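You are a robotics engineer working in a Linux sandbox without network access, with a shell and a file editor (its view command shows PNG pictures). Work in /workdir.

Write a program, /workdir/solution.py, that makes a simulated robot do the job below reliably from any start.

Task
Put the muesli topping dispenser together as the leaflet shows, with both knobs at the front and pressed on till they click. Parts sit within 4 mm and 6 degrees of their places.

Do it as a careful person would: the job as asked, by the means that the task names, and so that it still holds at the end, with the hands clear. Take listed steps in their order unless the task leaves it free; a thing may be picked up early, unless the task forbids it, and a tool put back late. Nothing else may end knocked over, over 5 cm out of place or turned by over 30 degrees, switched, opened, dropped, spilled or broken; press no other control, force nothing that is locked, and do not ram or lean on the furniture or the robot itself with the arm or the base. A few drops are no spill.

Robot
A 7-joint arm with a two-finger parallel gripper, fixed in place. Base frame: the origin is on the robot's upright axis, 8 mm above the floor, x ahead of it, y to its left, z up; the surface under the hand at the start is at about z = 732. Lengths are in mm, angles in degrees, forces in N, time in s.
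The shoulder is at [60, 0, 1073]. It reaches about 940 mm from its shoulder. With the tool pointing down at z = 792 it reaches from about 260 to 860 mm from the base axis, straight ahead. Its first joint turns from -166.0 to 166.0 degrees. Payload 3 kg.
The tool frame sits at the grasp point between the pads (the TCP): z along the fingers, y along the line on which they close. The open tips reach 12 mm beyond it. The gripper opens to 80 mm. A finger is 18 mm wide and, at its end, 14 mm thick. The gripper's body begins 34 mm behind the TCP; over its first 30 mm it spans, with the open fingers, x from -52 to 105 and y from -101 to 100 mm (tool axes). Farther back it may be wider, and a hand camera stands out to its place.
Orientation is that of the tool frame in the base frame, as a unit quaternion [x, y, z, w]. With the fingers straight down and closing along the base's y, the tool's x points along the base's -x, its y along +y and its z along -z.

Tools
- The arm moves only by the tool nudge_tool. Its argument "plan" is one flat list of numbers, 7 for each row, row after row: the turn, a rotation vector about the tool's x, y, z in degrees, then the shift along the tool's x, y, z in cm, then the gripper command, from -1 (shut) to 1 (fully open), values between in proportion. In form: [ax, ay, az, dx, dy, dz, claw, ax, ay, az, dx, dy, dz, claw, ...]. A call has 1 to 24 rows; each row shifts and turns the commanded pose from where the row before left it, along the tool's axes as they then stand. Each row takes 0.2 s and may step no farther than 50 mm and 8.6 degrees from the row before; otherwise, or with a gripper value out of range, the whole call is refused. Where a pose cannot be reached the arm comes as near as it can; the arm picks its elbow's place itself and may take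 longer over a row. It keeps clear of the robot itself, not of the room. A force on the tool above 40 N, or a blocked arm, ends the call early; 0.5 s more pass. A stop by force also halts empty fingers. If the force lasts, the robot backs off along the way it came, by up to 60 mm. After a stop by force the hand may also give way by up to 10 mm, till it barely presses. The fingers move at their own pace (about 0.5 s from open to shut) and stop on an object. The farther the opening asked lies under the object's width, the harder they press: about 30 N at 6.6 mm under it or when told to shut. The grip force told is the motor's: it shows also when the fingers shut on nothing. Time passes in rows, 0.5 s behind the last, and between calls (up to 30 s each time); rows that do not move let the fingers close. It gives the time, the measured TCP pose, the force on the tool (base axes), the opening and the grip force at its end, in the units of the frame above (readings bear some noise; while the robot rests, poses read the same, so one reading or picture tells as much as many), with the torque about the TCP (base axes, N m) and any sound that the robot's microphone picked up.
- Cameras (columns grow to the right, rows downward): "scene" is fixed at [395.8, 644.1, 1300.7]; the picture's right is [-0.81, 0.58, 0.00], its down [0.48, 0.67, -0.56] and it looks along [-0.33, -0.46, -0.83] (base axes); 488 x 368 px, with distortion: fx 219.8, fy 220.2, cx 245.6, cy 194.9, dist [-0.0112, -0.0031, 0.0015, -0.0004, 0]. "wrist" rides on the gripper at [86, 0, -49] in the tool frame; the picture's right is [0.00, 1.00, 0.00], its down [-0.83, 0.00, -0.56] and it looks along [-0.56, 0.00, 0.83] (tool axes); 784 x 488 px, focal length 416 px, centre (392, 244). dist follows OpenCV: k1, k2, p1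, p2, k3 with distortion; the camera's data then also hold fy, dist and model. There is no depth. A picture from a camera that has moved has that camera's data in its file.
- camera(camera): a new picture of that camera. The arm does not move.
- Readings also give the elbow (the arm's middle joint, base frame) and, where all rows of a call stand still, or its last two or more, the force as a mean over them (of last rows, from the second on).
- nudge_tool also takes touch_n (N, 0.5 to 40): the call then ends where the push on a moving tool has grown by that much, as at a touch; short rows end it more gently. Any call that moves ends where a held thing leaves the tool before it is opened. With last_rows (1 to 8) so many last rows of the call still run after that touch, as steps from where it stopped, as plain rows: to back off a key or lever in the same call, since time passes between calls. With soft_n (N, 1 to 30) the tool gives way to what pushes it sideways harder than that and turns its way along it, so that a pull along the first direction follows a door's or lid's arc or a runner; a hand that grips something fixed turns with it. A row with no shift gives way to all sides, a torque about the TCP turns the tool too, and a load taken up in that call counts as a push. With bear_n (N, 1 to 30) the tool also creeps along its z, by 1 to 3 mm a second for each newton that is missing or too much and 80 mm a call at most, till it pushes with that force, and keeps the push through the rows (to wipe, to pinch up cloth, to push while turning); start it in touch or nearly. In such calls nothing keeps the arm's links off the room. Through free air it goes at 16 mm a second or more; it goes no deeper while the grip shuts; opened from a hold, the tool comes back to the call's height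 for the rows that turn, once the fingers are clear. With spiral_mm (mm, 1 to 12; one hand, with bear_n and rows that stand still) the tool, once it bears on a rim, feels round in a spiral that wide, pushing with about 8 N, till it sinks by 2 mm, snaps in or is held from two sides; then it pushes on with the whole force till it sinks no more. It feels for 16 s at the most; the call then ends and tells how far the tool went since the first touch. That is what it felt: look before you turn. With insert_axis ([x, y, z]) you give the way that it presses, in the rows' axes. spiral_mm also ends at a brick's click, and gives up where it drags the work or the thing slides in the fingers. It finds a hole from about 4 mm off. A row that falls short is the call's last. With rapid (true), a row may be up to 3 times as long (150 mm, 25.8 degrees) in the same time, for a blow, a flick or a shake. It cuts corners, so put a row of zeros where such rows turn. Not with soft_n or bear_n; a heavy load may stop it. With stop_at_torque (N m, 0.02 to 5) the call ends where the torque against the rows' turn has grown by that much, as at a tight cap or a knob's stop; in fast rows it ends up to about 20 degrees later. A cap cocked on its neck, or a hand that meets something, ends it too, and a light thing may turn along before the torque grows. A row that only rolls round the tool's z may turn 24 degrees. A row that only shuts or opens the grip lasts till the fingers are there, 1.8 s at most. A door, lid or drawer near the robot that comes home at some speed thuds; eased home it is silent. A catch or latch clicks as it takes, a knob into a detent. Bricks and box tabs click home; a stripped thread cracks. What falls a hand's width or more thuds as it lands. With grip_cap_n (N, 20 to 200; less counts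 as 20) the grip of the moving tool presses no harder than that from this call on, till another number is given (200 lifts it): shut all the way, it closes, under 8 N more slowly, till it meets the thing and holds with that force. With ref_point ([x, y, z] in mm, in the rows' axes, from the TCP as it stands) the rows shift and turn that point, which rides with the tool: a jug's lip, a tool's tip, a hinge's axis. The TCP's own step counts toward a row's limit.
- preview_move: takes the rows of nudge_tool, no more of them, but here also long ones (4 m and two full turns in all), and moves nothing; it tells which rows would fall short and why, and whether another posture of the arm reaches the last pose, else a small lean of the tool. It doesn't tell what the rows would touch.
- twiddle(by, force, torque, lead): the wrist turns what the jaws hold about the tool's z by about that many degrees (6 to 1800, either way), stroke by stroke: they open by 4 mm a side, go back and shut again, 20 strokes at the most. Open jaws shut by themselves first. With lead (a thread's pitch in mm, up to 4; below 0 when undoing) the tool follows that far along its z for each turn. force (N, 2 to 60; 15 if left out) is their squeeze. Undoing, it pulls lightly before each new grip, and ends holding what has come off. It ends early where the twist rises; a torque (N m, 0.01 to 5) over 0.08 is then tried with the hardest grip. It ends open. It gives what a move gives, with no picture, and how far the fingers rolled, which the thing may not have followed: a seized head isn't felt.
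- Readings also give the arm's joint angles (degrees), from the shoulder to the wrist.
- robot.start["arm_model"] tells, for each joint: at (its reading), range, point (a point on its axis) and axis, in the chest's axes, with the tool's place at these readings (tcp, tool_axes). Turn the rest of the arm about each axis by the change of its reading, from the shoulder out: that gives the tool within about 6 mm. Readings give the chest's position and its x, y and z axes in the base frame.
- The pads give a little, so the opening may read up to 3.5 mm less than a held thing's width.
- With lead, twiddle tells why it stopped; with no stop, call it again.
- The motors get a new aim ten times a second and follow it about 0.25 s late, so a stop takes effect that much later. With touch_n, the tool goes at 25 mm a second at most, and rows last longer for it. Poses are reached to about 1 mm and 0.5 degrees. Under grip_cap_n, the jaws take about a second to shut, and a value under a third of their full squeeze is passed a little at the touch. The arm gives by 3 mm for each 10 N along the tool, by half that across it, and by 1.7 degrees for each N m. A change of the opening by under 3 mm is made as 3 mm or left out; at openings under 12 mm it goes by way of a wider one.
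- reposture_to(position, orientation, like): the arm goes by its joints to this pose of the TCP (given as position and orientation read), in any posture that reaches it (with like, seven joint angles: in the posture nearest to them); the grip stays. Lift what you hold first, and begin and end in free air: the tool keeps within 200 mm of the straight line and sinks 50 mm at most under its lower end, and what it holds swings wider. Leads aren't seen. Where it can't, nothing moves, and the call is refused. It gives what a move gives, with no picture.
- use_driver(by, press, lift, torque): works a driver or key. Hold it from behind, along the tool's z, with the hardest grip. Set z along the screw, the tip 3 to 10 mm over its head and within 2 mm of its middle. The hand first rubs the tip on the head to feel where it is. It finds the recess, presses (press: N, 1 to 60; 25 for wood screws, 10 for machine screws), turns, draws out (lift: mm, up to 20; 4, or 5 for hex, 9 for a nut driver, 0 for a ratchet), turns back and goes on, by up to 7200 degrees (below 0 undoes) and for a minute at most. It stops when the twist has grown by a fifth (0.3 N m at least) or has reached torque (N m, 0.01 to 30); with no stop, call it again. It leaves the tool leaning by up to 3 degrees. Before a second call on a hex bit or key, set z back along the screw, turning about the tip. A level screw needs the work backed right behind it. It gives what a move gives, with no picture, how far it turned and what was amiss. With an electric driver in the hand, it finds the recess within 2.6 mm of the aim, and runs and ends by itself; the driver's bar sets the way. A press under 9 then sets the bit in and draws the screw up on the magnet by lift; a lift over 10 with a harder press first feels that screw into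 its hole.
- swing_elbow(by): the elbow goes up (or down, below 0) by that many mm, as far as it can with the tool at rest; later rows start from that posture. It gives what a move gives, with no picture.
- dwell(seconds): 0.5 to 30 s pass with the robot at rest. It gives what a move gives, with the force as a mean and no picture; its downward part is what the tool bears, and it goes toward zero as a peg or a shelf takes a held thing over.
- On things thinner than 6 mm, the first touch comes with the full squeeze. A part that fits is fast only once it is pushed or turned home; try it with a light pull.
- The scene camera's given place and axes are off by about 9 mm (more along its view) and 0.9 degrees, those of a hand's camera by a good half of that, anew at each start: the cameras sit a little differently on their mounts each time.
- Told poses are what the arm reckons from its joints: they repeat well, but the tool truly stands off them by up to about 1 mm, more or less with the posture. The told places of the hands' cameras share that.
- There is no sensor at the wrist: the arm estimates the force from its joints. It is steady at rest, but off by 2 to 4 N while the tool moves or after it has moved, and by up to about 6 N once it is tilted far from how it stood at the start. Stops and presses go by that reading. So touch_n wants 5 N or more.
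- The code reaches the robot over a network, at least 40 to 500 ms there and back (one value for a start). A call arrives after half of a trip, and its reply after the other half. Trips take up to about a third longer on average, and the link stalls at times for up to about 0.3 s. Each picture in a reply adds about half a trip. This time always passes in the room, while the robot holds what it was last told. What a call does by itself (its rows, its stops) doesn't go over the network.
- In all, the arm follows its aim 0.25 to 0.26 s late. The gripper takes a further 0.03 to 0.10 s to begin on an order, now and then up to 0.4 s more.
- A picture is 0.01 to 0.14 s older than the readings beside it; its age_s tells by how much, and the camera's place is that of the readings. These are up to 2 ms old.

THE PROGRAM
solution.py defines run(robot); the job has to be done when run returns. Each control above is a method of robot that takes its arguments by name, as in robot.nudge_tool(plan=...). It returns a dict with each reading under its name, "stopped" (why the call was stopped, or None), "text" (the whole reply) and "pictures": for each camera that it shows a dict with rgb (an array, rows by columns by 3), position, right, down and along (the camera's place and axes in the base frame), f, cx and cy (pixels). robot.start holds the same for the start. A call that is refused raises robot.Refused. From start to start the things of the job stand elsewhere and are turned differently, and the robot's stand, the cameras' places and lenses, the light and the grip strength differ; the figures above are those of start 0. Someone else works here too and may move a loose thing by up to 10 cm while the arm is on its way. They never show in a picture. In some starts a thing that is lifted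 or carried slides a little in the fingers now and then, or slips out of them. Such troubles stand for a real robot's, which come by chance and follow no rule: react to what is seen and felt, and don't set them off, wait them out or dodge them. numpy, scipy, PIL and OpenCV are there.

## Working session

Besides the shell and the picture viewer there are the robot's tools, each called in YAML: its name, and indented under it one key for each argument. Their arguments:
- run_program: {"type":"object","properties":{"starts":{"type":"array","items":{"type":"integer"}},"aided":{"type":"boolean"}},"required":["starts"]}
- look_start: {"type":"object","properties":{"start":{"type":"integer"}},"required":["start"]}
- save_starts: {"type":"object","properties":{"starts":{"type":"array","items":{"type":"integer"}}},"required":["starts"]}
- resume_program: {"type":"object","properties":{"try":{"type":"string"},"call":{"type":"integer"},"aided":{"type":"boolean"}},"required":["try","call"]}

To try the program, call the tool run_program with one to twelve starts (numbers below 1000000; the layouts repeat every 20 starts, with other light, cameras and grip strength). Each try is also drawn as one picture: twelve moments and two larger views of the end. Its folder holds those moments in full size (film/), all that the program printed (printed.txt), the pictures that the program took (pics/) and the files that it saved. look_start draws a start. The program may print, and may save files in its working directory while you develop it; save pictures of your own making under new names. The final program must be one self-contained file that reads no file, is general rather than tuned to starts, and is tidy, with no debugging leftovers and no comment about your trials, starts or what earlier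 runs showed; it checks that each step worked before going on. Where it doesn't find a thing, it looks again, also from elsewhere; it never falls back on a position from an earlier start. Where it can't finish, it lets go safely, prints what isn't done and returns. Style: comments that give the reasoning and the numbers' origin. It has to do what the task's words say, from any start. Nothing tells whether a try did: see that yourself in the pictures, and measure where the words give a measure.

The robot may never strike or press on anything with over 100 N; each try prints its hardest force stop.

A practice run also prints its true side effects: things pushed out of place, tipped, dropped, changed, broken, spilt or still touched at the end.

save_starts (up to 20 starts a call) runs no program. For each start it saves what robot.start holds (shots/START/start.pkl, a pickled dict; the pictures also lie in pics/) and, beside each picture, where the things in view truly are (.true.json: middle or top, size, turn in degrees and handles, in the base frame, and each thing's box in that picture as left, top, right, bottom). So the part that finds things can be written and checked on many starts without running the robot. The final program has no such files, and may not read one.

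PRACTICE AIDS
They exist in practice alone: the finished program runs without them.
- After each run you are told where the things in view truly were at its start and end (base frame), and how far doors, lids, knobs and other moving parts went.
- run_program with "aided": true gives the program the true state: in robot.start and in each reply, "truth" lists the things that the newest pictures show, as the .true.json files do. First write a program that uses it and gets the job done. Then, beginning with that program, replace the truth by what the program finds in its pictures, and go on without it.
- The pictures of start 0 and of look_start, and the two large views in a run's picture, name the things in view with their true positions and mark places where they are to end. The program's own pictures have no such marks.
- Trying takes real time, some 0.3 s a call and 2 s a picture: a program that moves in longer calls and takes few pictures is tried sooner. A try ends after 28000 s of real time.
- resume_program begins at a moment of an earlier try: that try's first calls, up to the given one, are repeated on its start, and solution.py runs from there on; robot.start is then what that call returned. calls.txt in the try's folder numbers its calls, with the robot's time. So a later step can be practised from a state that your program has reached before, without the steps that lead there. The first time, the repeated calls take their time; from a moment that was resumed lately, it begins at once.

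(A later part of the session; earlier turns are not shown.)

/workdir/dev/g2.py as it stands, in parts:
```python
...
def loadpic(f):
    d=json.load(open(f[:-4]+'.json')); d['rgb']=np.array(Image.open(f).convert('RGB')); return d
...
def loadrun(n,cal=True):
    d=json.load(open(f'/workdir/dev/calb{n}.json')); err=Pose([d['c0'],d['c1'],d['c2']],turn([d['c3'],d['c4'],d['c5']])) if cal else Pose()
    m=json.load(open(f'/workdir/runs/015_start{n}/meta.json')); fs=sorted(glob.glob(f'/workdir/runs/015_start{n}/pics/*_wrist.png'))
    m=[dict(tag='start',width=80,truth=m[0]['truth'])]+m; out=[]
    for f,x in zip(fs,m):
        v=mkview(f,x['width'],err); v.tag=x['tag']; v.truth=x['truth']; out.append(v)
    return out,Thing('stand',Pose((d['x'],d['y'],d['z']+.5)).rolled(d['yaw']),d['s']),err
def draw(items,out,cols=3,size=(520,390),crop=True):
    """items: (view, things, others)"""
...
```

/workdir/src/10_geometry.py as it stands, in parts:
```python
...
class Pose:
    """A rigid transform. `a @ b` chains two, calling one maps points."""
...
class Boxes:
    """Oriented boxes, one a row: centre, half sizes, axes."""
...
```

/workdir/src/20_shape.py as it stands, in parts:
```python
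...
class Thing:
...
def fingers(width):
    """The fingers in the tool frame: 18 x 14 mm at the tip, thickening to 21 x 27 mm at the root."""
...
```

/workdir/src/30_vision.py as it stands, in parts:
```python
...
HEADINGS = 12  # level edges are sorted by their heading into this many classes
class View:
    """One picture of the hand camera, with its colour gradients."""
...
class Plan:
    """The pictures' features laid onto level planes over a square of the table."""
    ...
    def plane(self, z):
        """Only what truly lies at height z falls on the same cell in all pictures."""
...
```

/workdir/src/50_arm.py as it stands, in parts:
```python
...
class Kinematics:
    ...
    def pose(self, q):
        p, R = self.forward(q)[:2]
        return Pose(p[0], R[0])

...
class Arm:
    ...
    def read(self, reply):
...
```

```bash
cd /workdir; head -135 runs/017_start34/log.txt | sed 's/  */ /g' | cut -c1-140
```

```text
 18 SURVEY [300. 0. 0.]
 30 follow True stand@[392.1 498.6 783.4] t0 y-41 0.81/121 moved 0.7 err [0.1 0.6 0.4]
 30 found knob@[ 322.1 -124.5 14.9] t0 y0 0.83/306 err [-1. 0.1 0. ]
 30 found lid@[328. 72.2 19.7] t0 y48 0.82/255 err [-0.3 -0.6 0.9]
 30 found rest@[269.6 -24.1 10.8] t0 y138 0.81/234 err [-0.3 -0.5 -1. ]
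 30 found knob@[ 210.8 -121.1 14.8] t0 y15 0.78/295 err [-1.1 0.3 -0. ]
 30 found lid@[217. 76.2 19.2] t0 y48 0.78/255 err [ 0.3 -0.2 0.3]
 30 found wheel@[219.7 -78. 44.3] t0 y42 0.71/321 err [-0.3 0.1 0.5]
 30 found wheel@[217.2 -22.8 50.8] t0 y17 0.68/386 err [-0.2 -0.4 0.9]
 30 missing {'chute': 2, 'hopper': 2} bare 0
 30 SURVEY [-300. 0. 0.]
 44 follow True stand@[391.9 496.9 783. ] t0 y-41 0.84/108 moved 1.8 err [-0.1 -1.1 -0. ]
 44 found chute@[-282.9 -59.3 40. ] t0 y153 0.85/494 err [ 0.5 -0.3 -0.3]
 44 found chute@[-373.9 -66.9 39.9] t0 y83 0.76/503 err [-0.2 0.7 -0.4]
 44 found hopper@[-269.8 46.6 61.5] t0 y70 0.71/481 err [0.8 0. 0.2]
 44 found hopper@[-372.6 34.1 61.2] t0 y17 0.73/470 err [ 0. 1. -0.1]
 44 missing {} bare 0
 44 STAND True stand@[391.9 496.9 783. ] t0 y-41 1.007 [-3.5 -5.3 5. ]
 44 PICK chute@[-282.9 -59.3 40. ] t0 y153 cost 0.0 [ 0. 0. 66.5] tilt 0 wy -20
 49 follow True chute@[-283. -59.5 40.7] t0 y153 0.87/171 moved 0.7 err [ 0.3 -0.4 0.4]
 52 follow True chute@[-282.9 -59.4 40.4] t0 y153 0.80/164 moved 0.3 err [ 0.4 -0.4 0.1]
 53 feel short -0.43 [ 0.2 -0.4 -0.4] F [-1.1 -1.2 0.8]
 55 INSTALL ('chute', 1)
 59 held chute [-0.5 0. -0.4] [-0.2 -0.2 0.2] 0.86/106 w 56.40 err [ 0. -0.7 0.2]
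 59 follow True stand@[391.7 498.6 783.5] t0 y-41 0.85/164 moved 1.8 err [-0.3 0.6 0.5]
 62 held chute [-0.5 0. -0.4] [-0.2 -0.2 0.2] 0.85/106 w 56.40 err [-0.3 -0.4 -0.3]
 62 follow True stand@[391.8 498.4 783.5] t0 y-41 0.86/160 moved 0.2 err [-0.2 0.4 0.5]
 64 feel short -0.36 [ 0.6 -0.7 -0.4] F [-0.5 -0.4 2.7]
 69 follow True stand@[391.9 498.3 783.5] t0 y-41 0.84/175 moved 0.1 err [-0.1 0.3 0.5]
 69 follow True chute@[53.2 4.7 92.3] t0 y-41 0.86/171 moved 0.9 err [0.2 0.1 0.5]
 69 PICK chute@[-373.1 -67.2 39.4] t0 y83 cost 1.3 [-18.1 0. 67.5] tilt 0 wy -7
 74 follow True chute@[-372.3 -67.7 40. ] t0 y83 0.90/144 moved 1.1 err [ 0. -0.3 0.2]
 77 follow True chute@[-372.4 -67.7 39.9] t0 y83 0.88/109 moved 0.1 err [-0. -0.1 0.1]
 78 feel short 0.21 [ 0.5 -0.4 0.2] F [-0.5 0. 0.5]
 80 INSTALL ('chute', -1)
 84 held chute [-0.3 0.1 0. ] [-0.1 -0.3 -0. ] 0.89/50 w 55.80 err [ 0.2 -0.3 0.3]
 84 follow True stand@[391.2 497.9 782.4] t0 y-41 0.90/135 moved 1.4 err [-0.8 -0.1 -0.6]
 89 held chute [-0.2 0.1 -0. ] [-0.1 -0.4 0. ] 0.84/50 w 55.80 err [ 0.2 0.1 -0. ]
 89 follow True stand@[391.2 497.9 782.5] t0 y-41 0.91/80 moved 0.1 err [-0.8 -0.1 -0.5]
 89 follow True chute@[53.7 5.1 93.2] t0 y-41 0.85/41 moved 1.1 err [ 0.1 -0.4 0.5]
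 91 feel short 1.07 [0.8 0.4 1.1] F [ 1.2 -0.9 4. ]
 96 follow True stand@[391.5 497.7 782.7] t0 y-41 0.95/74 moved 0.4 err [-0.5 -0.3 -0.3]
 96 follow True chute@[53.3 5.1 93.1] t0 y-41 0.86/37 moved 0.4 err [ 0.1 -0.3 0.6]
 96 follow True chute@[-52.7 5.8 93.2] t0 y-41 0.88/138 moved 1.0 err [ 0.5 -0.5 0.7]
 96 PICK wheel@[219.8 -76.2 45. ] t0 y42 cost 0.0 [ 0. 0. 76.5] tilt 0 wy -22
101 follow True wheel@[219.9 -76.4 45.6] t0 y42 0.75/140 moved 0.6 err [-0.2 -0. 1. ]
104 follow True wheel@[220. -76.2 45.1] t0 y42 0.80/136 moved 0.6 err [-0. 0.1 0.5]
105 feel short 0.92 [0.5 0.8 0.9] F [ 0.7 -0.3 0. ]
107 INSTALL ('wheel', -1)
115 reposture [-41.3 84.7 65.1 156.6 153.1 68.3 -74.4]
118 held wheel [ 0.6 -0.2 0.9] [ 0.1 -0.2 1.2] 0.73/104 w 7.20 err [ 0.3 -0.4 0.2]
118 follow True chute@[53.2 5.5 92.9] t0 y-41 0.87/127 moved 0.4 err [ 0.3 -0. 0.4]
118 follow True chute@[-52.6 6.1 93.3] t0 y-41 0.84/131 moved 0.4 err [ 0.8 -0.3 0.8]
121 held wheel [ 0.5 -0.1 1. ] [ 0.2 -0.2 1.2] 0.75/105 w 7.20 err [ 0.4 -0.9 0.5]
121 follow True chute@[53.3 5.4 92.8] t0 y-41 0.79/95 moved 0.2 err [ 0.3 -0.1 0.2]
123 feel short 0.11 [-0.2 0.3 0.1] F [2.4 0.8 3.7]
128 follow True stand@[391.8 497.9 783.1] t0 y-41 0.89/120 moved 0.6 err [-0.2 -0.1 0.1]
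128 follow True chute@[53.8 5.3 92. ] t0 y-41 0.83/140 moved 0.9 err [ 0.9 -0.4 -0.2]
128 follow True chute@[-52.5 5.4 92.6] t0 y-41 0.85/140 moved 1.0 err [ 0.9 -0.5 0.5]
128 follow True wheel@[-52.5 -1.7 100.3] t90 y-41 0.54/57 moved 1.2 err [1.2 0.1 0.2]
128 PICK wheel@[217.1 -20.6 51.1] t0 y17 cost 0.0 [ 0. 0. 76.5] tilt 0 wy 12
135 reposture [ 42.2 -7.1 1.7 131.1 0.2 56.1 -4.9]
140 follow True wheel@[217.2 -20.8 51.6] t0 y17 0.81/140 moved 0.5 err [-0.2 -0.5 1.4]
143 follow True wheel@[217.2 -20.7 51.5] t0 y17 0.80/136 moved 0.1 err [-0.1 -0.5 1.3]
144 feel short 0.64 [ 0. -0.1 0.6] F [-1.2 -0.1 0.3]
146 INSTALL ('wheel', 1)
154 reposture [-41.1 85. 64.9 156.7 152.8 69. -74.7]
157 held wheel [-0.3 0. 0.6] [0.1 0.3 0.4] 0.72/98 w 6.90 err [-0. -1.2 0. ]
157 follow True chute@[53.4 5.4 92. ] t0 y-41 0.85/113 moved 0.4 err [ 0.6 -0.1 -0.2]
157 follow True chute@[-52.5 5.6 92.7] t0 y-41 0.84/121 moved 0.2 err [ 1. -0.3 0.5]
157 follow True wheel@[-51.2 -2.4 100.4] t90 y-41 0.67/87 moved 1.5 err [ 1.7 -1.3 0.2]
160 held wheel [-0.3 -0. 0.9] [0. 0.2 0.6] 0.72/98 w 6.90 err [ 0. -0.1 0.2]
160 follow True chute@[-52.5 5.4 93.3] t0 y-41 0.74/100 moved 0.6 err [ 0.8 -0.5 1.1]
160 follow True wheel@[-51. -2.2 100.7] t90 y-41 0.64/52 moved 0.4 err [ 1.9 -1.2 0.5]
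162 feel short 0.78 [ 0.1 -0.4 0.8] F [ 0.6 -2.3 5.4]
167 follow True stand@[392.1 498. 783.7] t0 y-41 0.84/125 moved 0.7 err [0.1 0. 0.7]
167 follow True chute@[53.3 5.4 92. ] t0 y-41 0.86/142 moved 0.1 err [0.9 0.2 0.5]
167 follow True chute@[-53.2 6.1 92.1] t0 y-41 0.81/150 moved 1.5 err [0.9 0.4 0.5]
167 follow True wheel@[-52.2 -2.8 101.2] t90 y-41 0.57/50 moved 1.4 err [ 0.8 -1. 1.7]
167 follow True wheel@[ 53.3 -3.4 100.2] t90 y-41 0.62/58 moved 0.7 err [ 0.1 -0.4 0.7]
167 PICK knob@[ 210.8 -119.9 14.5] t0 y15 cost 0.0 [ 0. 0. 17.1] tilt 0 wy 12
174 reposture [ 41.2 -7.2 2.7 131. 0.3 56.1 -5.3]
179 follow True knob@[ 211.3 -119.4 13.8] t0 y15 0.70/108 moved 1.0 err [-0.4 0.4 -0.7]
182 follow True knob@[ 211.4 -119.7 14.4] t0 y15 0.65/108 moved 0.7 err [-0.6 0.1 -0.1]
183 feel short 0.10 [-0.7 0.4 0.1] F [ 0.3 0.3 -0.8]
185 INSTALL ('knob', -1)
193 reposture [-41.1 84.8 65.2 156.6 153.3 68.8 -74.5]
196 held knob [-0.2 0.1 0.1] [ 0.1 0.2 -0. ] 0.62/42 w 29.40 err [ 0.6 -0.2 0.2]
196 follow True stand@[392. 498.2 783.4] t0 y-41 0.90/108 moved 0.4 err [-0. 0.2 0.4]
196 follow True chute@[53.4 5.5 92.1] t0 y-41 0.78/153 moved 0.2 err [1. 0.4 0.3]
196 follow True chute@[-52.9 5.7 92.4] t0 y-41 0.84/156 moved 0.6 err [0.7 0.1 0.6]
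196 follow True wheel@[-51.5 -3.4 101.2] t91 y-41 0.55/57 moved 0.9 err [ 0.9 -1.7 1.4]
196 follow True wheel@[ 53.2 -4.1 100.7] t90 y-41 0.66/58 moved 0.8 err [-0.4 -0.7 0.8]
199 held knob [-0.2 0. 0.1] [ 0.3 0.3 -0. ] 0.63/43 w 29.40 err [ 0.8 0. -0.1]
199 follow True stand@[392.1 498.2 783.4] t0 y-41 0.89/56 moved 0.1 err [0.1 0.2 0.4]
199 follow True chute@[53.3 5.1 92.3] t0 y-41 0.74/107 moved 0.5 err [0.7 0.2 0.3]
199 follow True chute@[-52.8 5.3 92.5] t0 y-41 0.86/136 moved 0.5 err [ 0.6 -0.3 0.6]
199 follow True wheel@[-52.8 -2.6 100.7] t90 y-41 0.57/62 moved 1.7 err [ 0.4 -0.2 0.8]
201 press [-53.4 -44.8 100.4] [ 0.1 -1.9 0.5] 29.40
201 feel short 1.08 [-1.1 -0.5 -0.4] F [-1.2 -1.5 0.5]
202 press [-53.4 -44.5 100.9] [ 1.5 -4.1 1. ] 29.40
203 press [-53.8 -44.4 100.4] [ 2.4 -11.9 4.7] 29.40
204 press [-53.4 -44.5 100.2] [ 3. -10.4 6.2] 29.40
205 press [-53.8 -44.4 100.4] [ 2. -10.4 5.3] 29.40
206 press [-53.5 -44.3 100. ] [ 5.3 -16.2 8.8] 29.40
207 press [-54. -44.3 100.1] [ 3.4 -13.4 7.4] 29.40
208 press [-54.1 -43.8 99.7] [ 4.1 -15.6 11.5] 29.40
209 press [-54.6 -43.6 99.7] [ 3.8 -18.3 14.8] 29.40
210 press [-54.1 -43.6 99.4] [ 4.5 -18.2 15.2] 29.40
211 press [-54.5 -43.7 99.7] [ 4.5 -19. 16.7] 29.40
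212 press [-54.1 -43.6 99.3] [ 4.9 -20.9 20.1] 29.40
213 HEARD snap
213 press [-54.2 -42.5 98.9] [ 5.4 -20.7 18.5] 29.40
214 press [-54. -42.9 99.4] [1.6 0.3 3.6] 29.40
215 press [-52.9 -45.6 100.2] [0.5 0.5 0.2] 29.40
220 follow True stand@[392.6 498.3 783.1] t0 y-41 0.87/139 moved 0.6 err [ 0.6 -0.7 0.1]
220 follow True chute@[53.5 5.3 92.2] t0 y-41 0.78/143 moved 0.3 err [ 1.3 -1. 0. ]
220 follow True chute@[-52.8 6.2 92.5] t0 y-41 0.85/124 moved 1.0 err [ 1. -0.2 0.3]
220 follow False wheel@[-52.8 -2.6 100.7] t90 y-41 0.33/35 moved 0.0 err [1.1 0.2 0.5]
220 LOSE wheel@[-52.8 -2.6 100.7] t90 y-41 err [1.1 0.2 0.5]
220 follow True wheel@[ 52.4 -4.3 101.4] t90 y-42 0.56/44 moved 1.1 err [-0.9 -0.5 1.2]
220 LOSE knob@[-52.8 -39.8 100.7] t90 y-41 err [0.6 0.1 0.5]
220 PRINT Looking again: something is not where it was.
221 SURVEY [-52.8 -2.6 100.7]
230 reposture [ 41.6 -7.2 2.3 131.2 0.3 55.8 -5.2]
242 follow True stand@[392.1 498.4 783.2] t0 y-41 0.85/162 moved 0.5 err [ 0.1 -0.6 0.2]
242 follow True chute@[53.3 4.9 92.4] t0 y-41 0.82/157 moved 0.5 err [ 0.5 -1. 0.3]
242 follow True chute@[-52.9 5.9 92.3] t0 y-41 0.69/188 moved 0.4 err [ 0.2 -0.3 0.2]
242 follow True wheel@[ 53.6 -3.2 100.2] t90 y-41 0.75/101 moved 2.0 err [ 0.4 -0.2 0.1]
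242 found knob@[-52.8 -40.4 100.1] t90 y-41 0.66/319 err [-0.2 -0.3 0. ]
242 missing {'wheel': 1} bare 12
242 SURVEY [0. 0. 0.]
254 follow True stand@[392.5 498.4 783.2] t0 y-41 0.87/149 moved 0.4 err [ 0.5 -0.6 0.2]
254 follow True chute@[53.2 4.7 92.6] t0 y-42 0.77/162 moved 0.3 err [ 0.6 -1.1 0.6]
254 follow True chute@[-53. 5.9 92.4] t0 y-41 0.68/173 moved 0.1 err [ 0.5 -0.3 0.4]
```

```bash
cd /workdir && cat >> dev/g2.py <<'EOF'
def logged(run,ns=None):
    """views of a harness run by call number: {n: (view, things, meta)}"""
    run=glob.glob(f'/workdir/runs/{run}')[0]; m=json.load(open(run+'/meta.json')); fs=sorted(glob.glob(run+'/pics/*_wrist.png'),key=lambda f:int(f.split('/')[-1].split('_')[0]))[1:]; out={}
    assert len(fs)>=len(m),(len(fs),len(m))
    for f,x in zip(fs,m):
        if 'mount' in x and (ns is None or x['n'] in ns):
            p=loadpic(f); v=View(p,Pose(x['p'],x['R']),Pose(*x['mount']),fingers(x['width'])); v.rgb=p['rgb']; v.file=f
            out[x['n']]=(v,[Thing(k,Pose(p,R),s) for k,p,R,s in x.get('things',[])],x)
    return out
EOF
cat > dev/show.py <<'EOF'
exec(open('/workdir/dev/g2.py').read())
# show.py run n[:kind] ...
A=[a.split(':') for a in sys.argv[2:]]; L=logged(sys.argv[1],[int(a[0]) for a in A]); items=[]
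for a in A:
    v,th,m=L[int(a[0])]
    if len(a)>1:
        c=th[-1] if a[1]=='held' else min([t for t in th if t.kind==a[1]],key=lambda t:np.linalg.norm(t.middle-v.tool((0,0,60))))
        items.append((v,[c],sum([t.solid for t in th if t is not c],Boxes())))
    else: items.append((v,[],Boxes()))
draw(items,'/tmp/a.png',min(3,len(items)),(520,340))
EOF
python3 dev/show.py 017_start34 220 220:wheel 199:wheel 199:held 242:wheel 30
```

```text
(no output)
```

View /tmp/a.png

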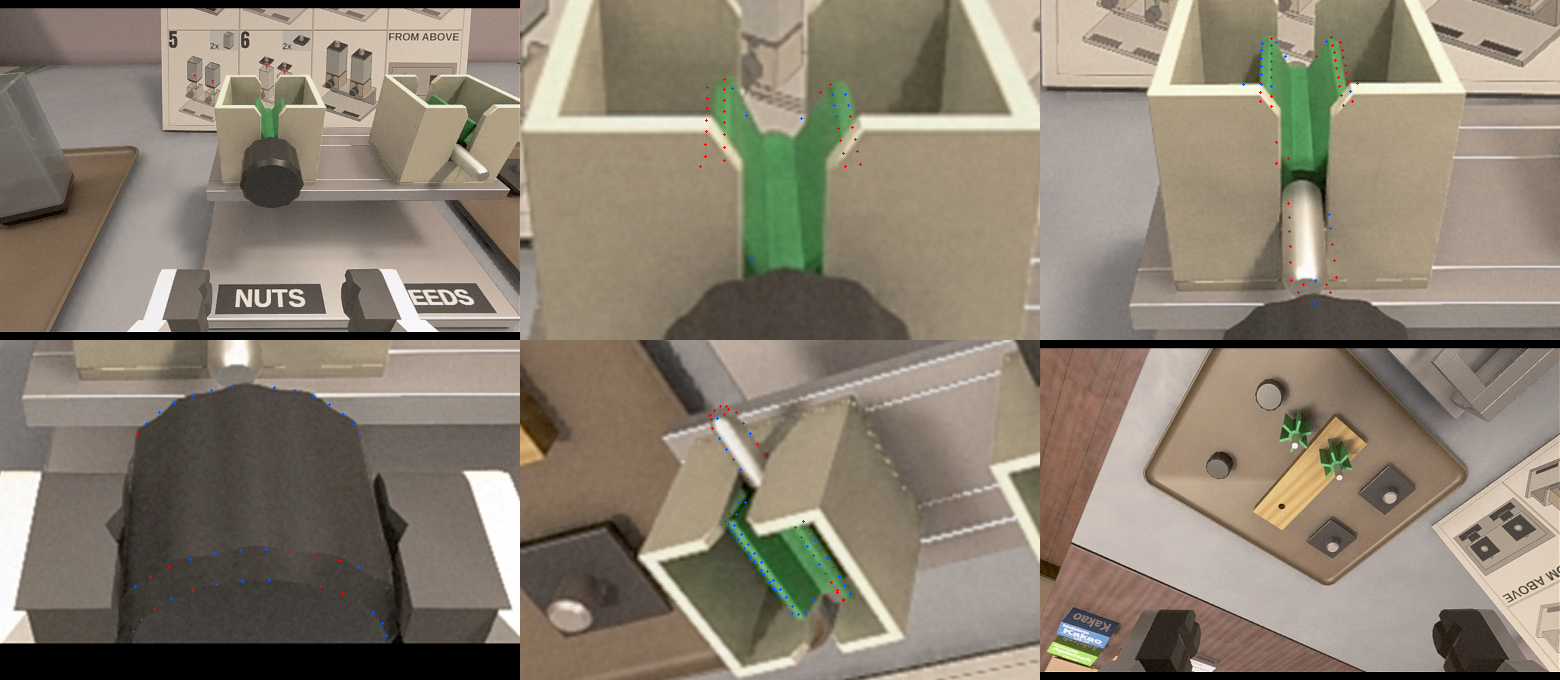

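```bash
cd /workdir && cat > dev/t_bare.py <<'EOF'
exec(open('/workdir/dev/g2.py').read())
rows=[]
for tag,x in (('ctray',-300),('wtray',300)):
    row=[]
    for n in (21,23,30,33,4):
        V,st,_=loadrun(n); P=Plan([v for v in V if v.tag==tag],st.pose((x,0,0)),280); c=P.plane(st.pose.p[2])[:HEADINGS].max(0)
        k=cv2.blur((c>90).astype(np.float32),(35,35)); im=np.dstack([c]*3); im[k<.08,2]=200; im[k<.03,0]=200; row.append(im)
    rows.append(np.hstack(row))
Image.fromarray(np.vstack(rows)).save('/tmp/a.png')
EOF
python3 dev/t_bare.py
```

```text
(no output)
```

View /tmp/a.png

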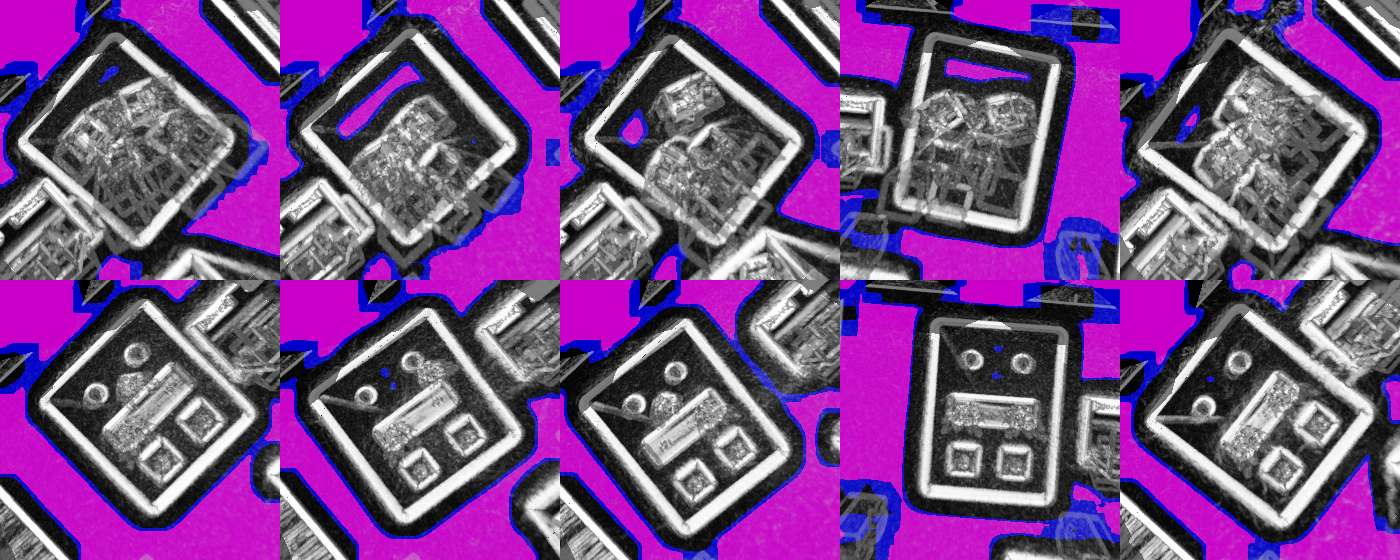

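```bash
cd /workdir && wc -l src/*.py && cat src/00*.py src/10_geometry.py src/20_shape.py
```

```text
  124 src/10_geometry.py
  216 src/20_shape.py
  219 src/30_vision.py
  164 src/40_scene.py
  218 src/50_arm.py
  131 src/55_grasp.py
  386 src/60_job.py
 1458 total
import copy
import itertools
from functools import cached_property

import cv2
import numpy as np
from scipy.ndimage import maximum_filter
from scipy.spatial.transform import Rotation

# ---------------------------------------------------------------- geometry

EX, EY, UP = np.eye(3)


def unit(v):
    v = np.asarray(v, float)
    return v / np.maximum(np.linalg.norm(v, axis=-1, keepdims=True), 1e-9)


def turn(rotvec):
    """Rotation matrix of a rotation vector in degrees."""
    return Rotation.from_rotvec(rotvec, degrees=True).as_matrix()


def rotvec_of(R):
    return Rotation.from_matrix(R).as_rotvec(degrees=True)


def heading(v):
    return float(np.degrees(np.arctan2(v[1], v[0])))


def wrap(angle, period=360.0):
    return (angle + period / 2) % period - period / 2


def angle_between(a, b):
    return float(np.degrees(np.arccos(np.clip(unit(a) @ unit(b), -1, 1))))


def turn_onto(a, b):
    """The smallest rotation that takes direction a to direction b."""
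    return turn(unit(np.cross(a, b)) * angle_between(a, b))


class Pose:
    """A rigid transform. `a @ b` chains two, calling one maps points."""

    def __init__(self, p=(0, 0, 0), R=None):
        self.p = np.array(p, float)
        self.R = np.eye(3) if R is None else np.array(R, float)

    def __matmul__(self, other):
        return Pose(self.p + self.R @ other.p, self.R @ other.R)

    def __call__(self, points):
        return np.asarray(points, float) @ self.R.T + self.p

    def inv(self):
        return Pose(-self.p @ self.R, self.R.T)

    def moved(self, shift):
        return Pose(self.p + shift, self.R)

    def rolled(self, angle):
        """Turned about its own z."""
        return Pose(self.p, self.R @ turn(angle * UP))

    def gap(self, other):
        return float(np.linalg.norm(self.p - other.p))

    def angle_to(self, other):
        return float(np.degrees(np.arccos(np.clip((np.sum(self.R * other.R) - 1) / 2, -1, 1))))


class Boxes:
    """Oriented boxes, one a row: centre, half sizes, axes."""

    def __init__(self, rows=()):
        self.rows = np.reshape(rows, (-1, 15)).astype(float)
        self.centres, self.halves = self.rows[:, :3], self.rows[:, 3:6]
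        self.axes = self.rows[:, 6:].reshape(-1, 3, 3)

    def __add__(self, other):
        return Boxes(np.vstack([self.rows, other.rows]))

    def placed(self, pose, scale=1.0, grow=0.0):
        axes = (pose.R @ self.axes).reshape(-1, 9)
        return Boxes(np.hstack([pose(self.centres * scale), self.halves * scale + grow, axes]))

    def hide(self, points, eye):
        """Which points lie behind a box. Boxes count 0.4 mm smaller, so as not to hide their own edges."""
        start = (eye - self.centres)[:, None] @ self.axes
        ray = (points - eye) @ self.axes + 1e-9
        half = self.halves[:, None] - 0.4
        a, b = (-half - start) / ray, (half - start) / ray
        enter, leave = np.minimum(a, b).max(2), np.maximum(a, b).min(2)
        return np.any((enter < leave) & (enter < 1) & (leave > 0), axis=0)

    def span(self, direction):
        """Least and greatest extent along a direction."""
        radii = (np.abs(direction @ self.axes) * self.halves).sum(1)
        return (self.centres @ direction - radii).min(), (self.centres @ direction + radii).max()

    def clearance(self, other):
        """The smallest gap to the other boxes, by the separating axis test; below 0 they overlap."""
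        i, j = np.indices((len(self.rows), len(other.rows))).reshape(2, -1)
        A, B = self.axes[i].transpose(0, 2, 1), other.axes[j].transpose(0, 2, 1)
        tests = np.concatenate([A, B, unit(np.cross(A[:, :, None], B[:, None]).reshape(-1, 9, 3) + 1e-6)], 1)
        gaps = (np.abs(tests @ (self.centres[i] - other.centres[j])[..., None])
                - np.abs(tests @ self.axes[i]) @ self.halves[i, :, None]
                - np.abs(tests @ other.axes[j]) @ other.halves[j, :, None])
        return float(gaps.max(1).min(initial=1e3))


def box(x0, x1, y0, y1, z0, z1, yaw=0.0):
    low, high, R = np.array([x0, y0, z0]), np.array([x1, y1, z1]), turn(yaw * UP)
    return Boxes([*R @ (low + high) / 2, *np.abs(high - low) / 2, *R.ravel()])


def post(half, z0, z1):
    return box(-half, half, -half, half, z0, z1)


# ---------------------------------------------------------------- the parts
#
# Sizes are those of the kit at scale 1, measured by fitting these edges to hand camera pictures.
# The kit as a whole is a few percent larger or smaller; that scale is measured on the stand.
# A shape's origin is the middle of its foot, and z points up when it stands on the tray.

SHELF_TOP = 78
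BAY_X, BAY_Y = 52, 5  # middles of the shelf's two holes; the stand's front is its -y
HALF = 28  # half the width of chute, hopper and lid
SPOUT, COLLAR, PLUG = 22, 12, 8  # how deep chute, hopper and lid sink into what bears them
AXLE_HEIGHT = 44  # of a wheel's axis over its chute's foot: slots end at 40, the shaft's radius is 4
PADDLES = (10, 54)  # along the wheel, from the end of its short stub
KNOB_BORE = 14  # how far a knob that has clicked is on its shaft
REST_HOLE_X, REST_HOLE_FLOOR = 52, 6  # the two holes in the wheels' wooden rest


class Shape:
    """The edges that a camera can see on a thing, boxes that block the view, and a hull to stay out of.

    An edge sample is a row: point, direction, radius. A radius other than 0 marks the outline
    of a cylinder, which lies that far beside the axis whatever the viewpoint.
    """

    def __init__(self, height, period, hull, spacing):
        self.height = height
        self.period = period  # it looks the same again after this turn about z
        self.hull = hull
        self.spacing = spacing
        self.edges = np.zeros((0, 7))
        self.solid = Boxes()

    def line(self, a, b, radius=0.0):
        a, b = np.array(a, float), np.array(b, float)
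        n = max(1, round(np.linalg.norm(b - a) / self.spacing))
        rows = [[*(a + (b - a) * (i + 0.5) / n), *unit(b - a), radius] for i in range(n)]
        self.edges = np.vstack([self.edges, rows])

    def rect(self, x0, x1, y0, y1, z, corner=0.0):
        for y in (y0, y1):
            self.line((x0 + corner, y, z), (x1 - corner, y, z))
        for x in (x0, x1):
            self.line((x, y0 + corner, z), (x, y1 - corner, z))

    def square(self, half, z, corner=0.0):
        self.rect(-half, half, -half, half, z, corner)

    def circle(self, radius, z, x=0.0):
        angles = np.linspace(0, 2 * np.pi, max(8, round(2 * np.pi * radius / self.spacing)), endpoint=False)
        rows = [[x + radius * c, radius * s, z, -s, c, 0, 0] for c, s in zip(np.cos(angles), np.sin(angles))]
        self.edges = np.vstack([self.edges, rows])

    def cylinder(self, radius, z0, z1):
        for side in (-1, 1):
            self.line((0, 0, z0), (0, 0, z1), side * radius)
        for yaw in (0, 45, 90, 135):  # four slabs make up the inscribed octagon
            self.solid += box(-0.92 * radius, 0.92 * radius, -0.38 * radius, 0.38 * radius, z0, z1, yaw)


def stand_shape():
    plate, wall = box(-99, 99, -68.7, 68.7, 0, 11.7), box(-90, 90, 42, 56, 0, 77.5)
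    shape = Shape(SHELF_TOP, 360, plate + wall + box(-90, 90, -27, 56, 70, SHELF_TOP), spacing=7)
    under, top, hole = 70.3, 77.5, 21.55  # the shelf's edges are bevelled
    shape.rect(-99, 99, -68.7, 68.7, 11.7)
    shape.solid += plate + wall + box(hole - BAY_X, BAY_X - hole, -26.8, 56, under, top)
    shape.solid += box(-90, 90, -26.8, BAY_Y - hole, under, top) + box(-90, 90, BAY_Y + hole, 56, under, top)
    for z in (under, top):
        shape.rect(-90, 90, -26.8, 56, z)
    for side in (-1, 1):
        x = side * BAY_X
        shape.rect(x - 33.7, x + 33.7, -65.5, -46.1, 13.1)  # the label, which marks the front
        shape.solid += box(x + side * hole, side * 90, -26.8, 56, under, top)
        for z in (under, top):
            shape.rect(x - hole, x + hole, BAY_Y - hole, BAY_Y + hole, z)
    return shape


def chute_shape():
    shape = Shape(72, 180, post(HALF, SPOUT, 72) + post(21, 0, SPOUT), spacing=5)
    inner, slot, mouth, floor = 24.4, 4.75, 10, 25.4
    shape.square(HALF, SPOUT)
    shape.square(17.3, floor, corner=2)
    shape.solid += post(HALF, SPOUT, floor) + post(19, 0, SPOUT)
    for a in (-1, 1):
        shape.solid += box(a * inner, a * HALF, -HALF, HALF, SPOUT, 72)
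        shape.solid += box(-HALF, HALF, a * inner, a * HALF, SPOUT, 40)
        for face in (inner, HALF):
            shape.line((a * face, -face, 72), (a * face, face, 72))
            shape.line((-slot, a * face, 40), (slot, a * face, 40))
    for a, b in itertools.product((-1, 1), repeat=2):  # the four halves of the slotted walls
        shape.line((b * HALF, a * HALF, SPOUT), (b * HALF, a * HALF, 72))
        shape.solid += box(b * slot, b * HALF, a * inner, a * HALF, SPOUT, 67)
        shape.solid += box(b * mouth, b * HALF, a * inner, a * HALF, SPOUT, 72)
        for face in (inner, HALF):
            shape.line((b * slot, a * face, 40), (b * slot, a * face, 67))
            shape.line((b * slot, a * face, 67), (b * mouth, a * face, 72))
            shape.line((b * mouth, a * face, 72), (b * face, a * face, 72))
    return shape


def wheel_shape():
    low, high = PADDLES
    shape = Shape(80, 60, post(17.5, low, high) + post(4, 0, 80), spacing=4)
    shape.cylinder(4, high, 79)
    shape.cylinder(4, 1, low)
    shape.circle(2.8, 80)
    shape.solid += post(5.5, low, high)
    for yaw in range(0, 360, 60):
        R = turn(yaw * UP)
        shape.solid += box(0, 17.2, -1.35, 1.35, low, high, yaw)
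        for face in (-1.35, 1.35):
            shape.line(R @ (17.2, face, low), R @ (17.2, face, high))
            for z in PADDLES:
                shape.line(R @ (8, face, z), R @ (17.2, face, z))
    return shape


def knob_shape():
    shape = Shape(22, 30, post(15.5, 0, 22), spacing=2.5)
    shape.cylinder(15.2, 0, 20)
    shape.circle(15, 0)
    shape.circle(15, 20)
    shape.circle(13.2, 22)  # the face is chamfered; the bore is at the other end
    return shape


def hopper_shape():
    shape = Shape(114, 90, post(HALF, COLLAR, 114) + post(24, 0, COLLAR), spacing=5)
    inner = 24.9
    for half, z in ((HALF, 114), (inner, 114), (HALF, COLLAR + 2.8), (HALF, COLLAR)):
        shape.square(half, z, corner=4)
    for a, b, side in itertools.product((-1, 1), repeat=3):  # outlines of the rounded corners
        shape.line((a * inner, b * inner, COLLAR), (a * inner, b * inner, 114), side * (HALF - inner))
    for yaw in (0, 90):
        shape.solid += box(-inner, inner, -HALF, HALF, COLLAR, 114, yaw)
    return shape


def lid_shape():
    shape = Shape(30, 90, post(HALF, PLUG, 11) + post(24.5, 0, PLUG) + post(9, 11, 30), spacing=4)
    shape.square(27.9, 10.3, corner=2)
    shape.solid += post(27.9, PLUG, 10.3) + post(24, 0, PLUG)
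    shape.cylinder(9.1, 11, 27.7)
    shape.circle(9.1, 27.7)
    shape.circle(7.1, 30)
    return shape


def rest_shape():
    """The wooden block that the wheels stand in."""
    shape = Shape(16, 180, box(-85, 85, -26, 26, 0, 16), spacing=7)
    shape.solid = shape.hull
    shape.rect(-85, 85, -26, 26, 16)
    for side in (-1, 1):
        shape.circle(5, 16, side * REST_HOLE_X)
    return shape


def pads_shape():
    """The faces that the fully open fingers turn to the camera, in the tool frame."""
    shape = Shape(0, 360, Boxes(), spacing=1)
    for side in (-1, 1):
        for y in (49.45, 54.3):  # the black pad's back and the finger's back
            shape.line((9, side * y, -5), (9, side * y, 8))
        shape.line((9, side * 41, 9.6), (9, side * 52, 9.6))
        shape.line((9, side * 41.5, -5.5), (9, side * 48, -5.5))
    return shape


SHAPES = {"stand": stand_shape(), "chute": chute_shape(), "wheel": wheel_shape(), "knob": knob_shape(),
          "hopper": hopper_shape(), "lid": lid_shape(), "rest": rest_shape(), "pads": pads_shape()}


class Thing:
    def __init__(self, kind, pose, scale):
        self.kind, self.shape, self.pose, self.scale = kind, SHAPES[kind], pose, scale

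    def at(self, pose):
        return Thing(self.kind, pose, self.scale)

    def point(self, x, y, z):
        return self.pose(np.array([x, y, z]) * self.scale)

    @property
    def middle(self):
        return self.point(0, 0, self.shape.height / 2)

    @property
    def hull(self):
        return self.shape.hull.placed(self.pose, self.scale)

    @property
    def solid(self):
        return self.shape.solid.placed(self.pose, self.scale)

    def outline(self, eye, which=slice(None)):
        """Where its edge samples lie as seen from `eye`, and their directions."""
        edges = self.shape.edges[which]
        points, directions = self.pose(edges[:, :3] * self.scale), edges[:, 3:6] @ self.pose.R.T
        if edges[:, 6].any():
            points = points + edges[:, 6:] * self.scale * unit(np.cross(directions, points - eye))
        return points, directions


def fingers(width):
    """The fingers in the tool frame: 18 x 14 mm at the tip, thickening to 21 x 27 mm at the root."""
    boxes = Boxes()
    for z0, z1, thick, wide in ((-8, 12, 15, 18), (-20, -8, 22, 21), (-36, -20, 27, 21)):
        for side in (-1, 1):
            boxes += box(-wide / 2, wide / 2, side * width / 2, side * (width / 2 + thick), z0, z1)
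    return boxes


# The gripper's body as told, and a generous box for the camera and the wrist behind it.
HAND = box(-52, 105, -101, 101, -64, -34) + box(-60, 125, -104, 104, -200, -64)

cat: 'src/00*.py': No such file or directory
```

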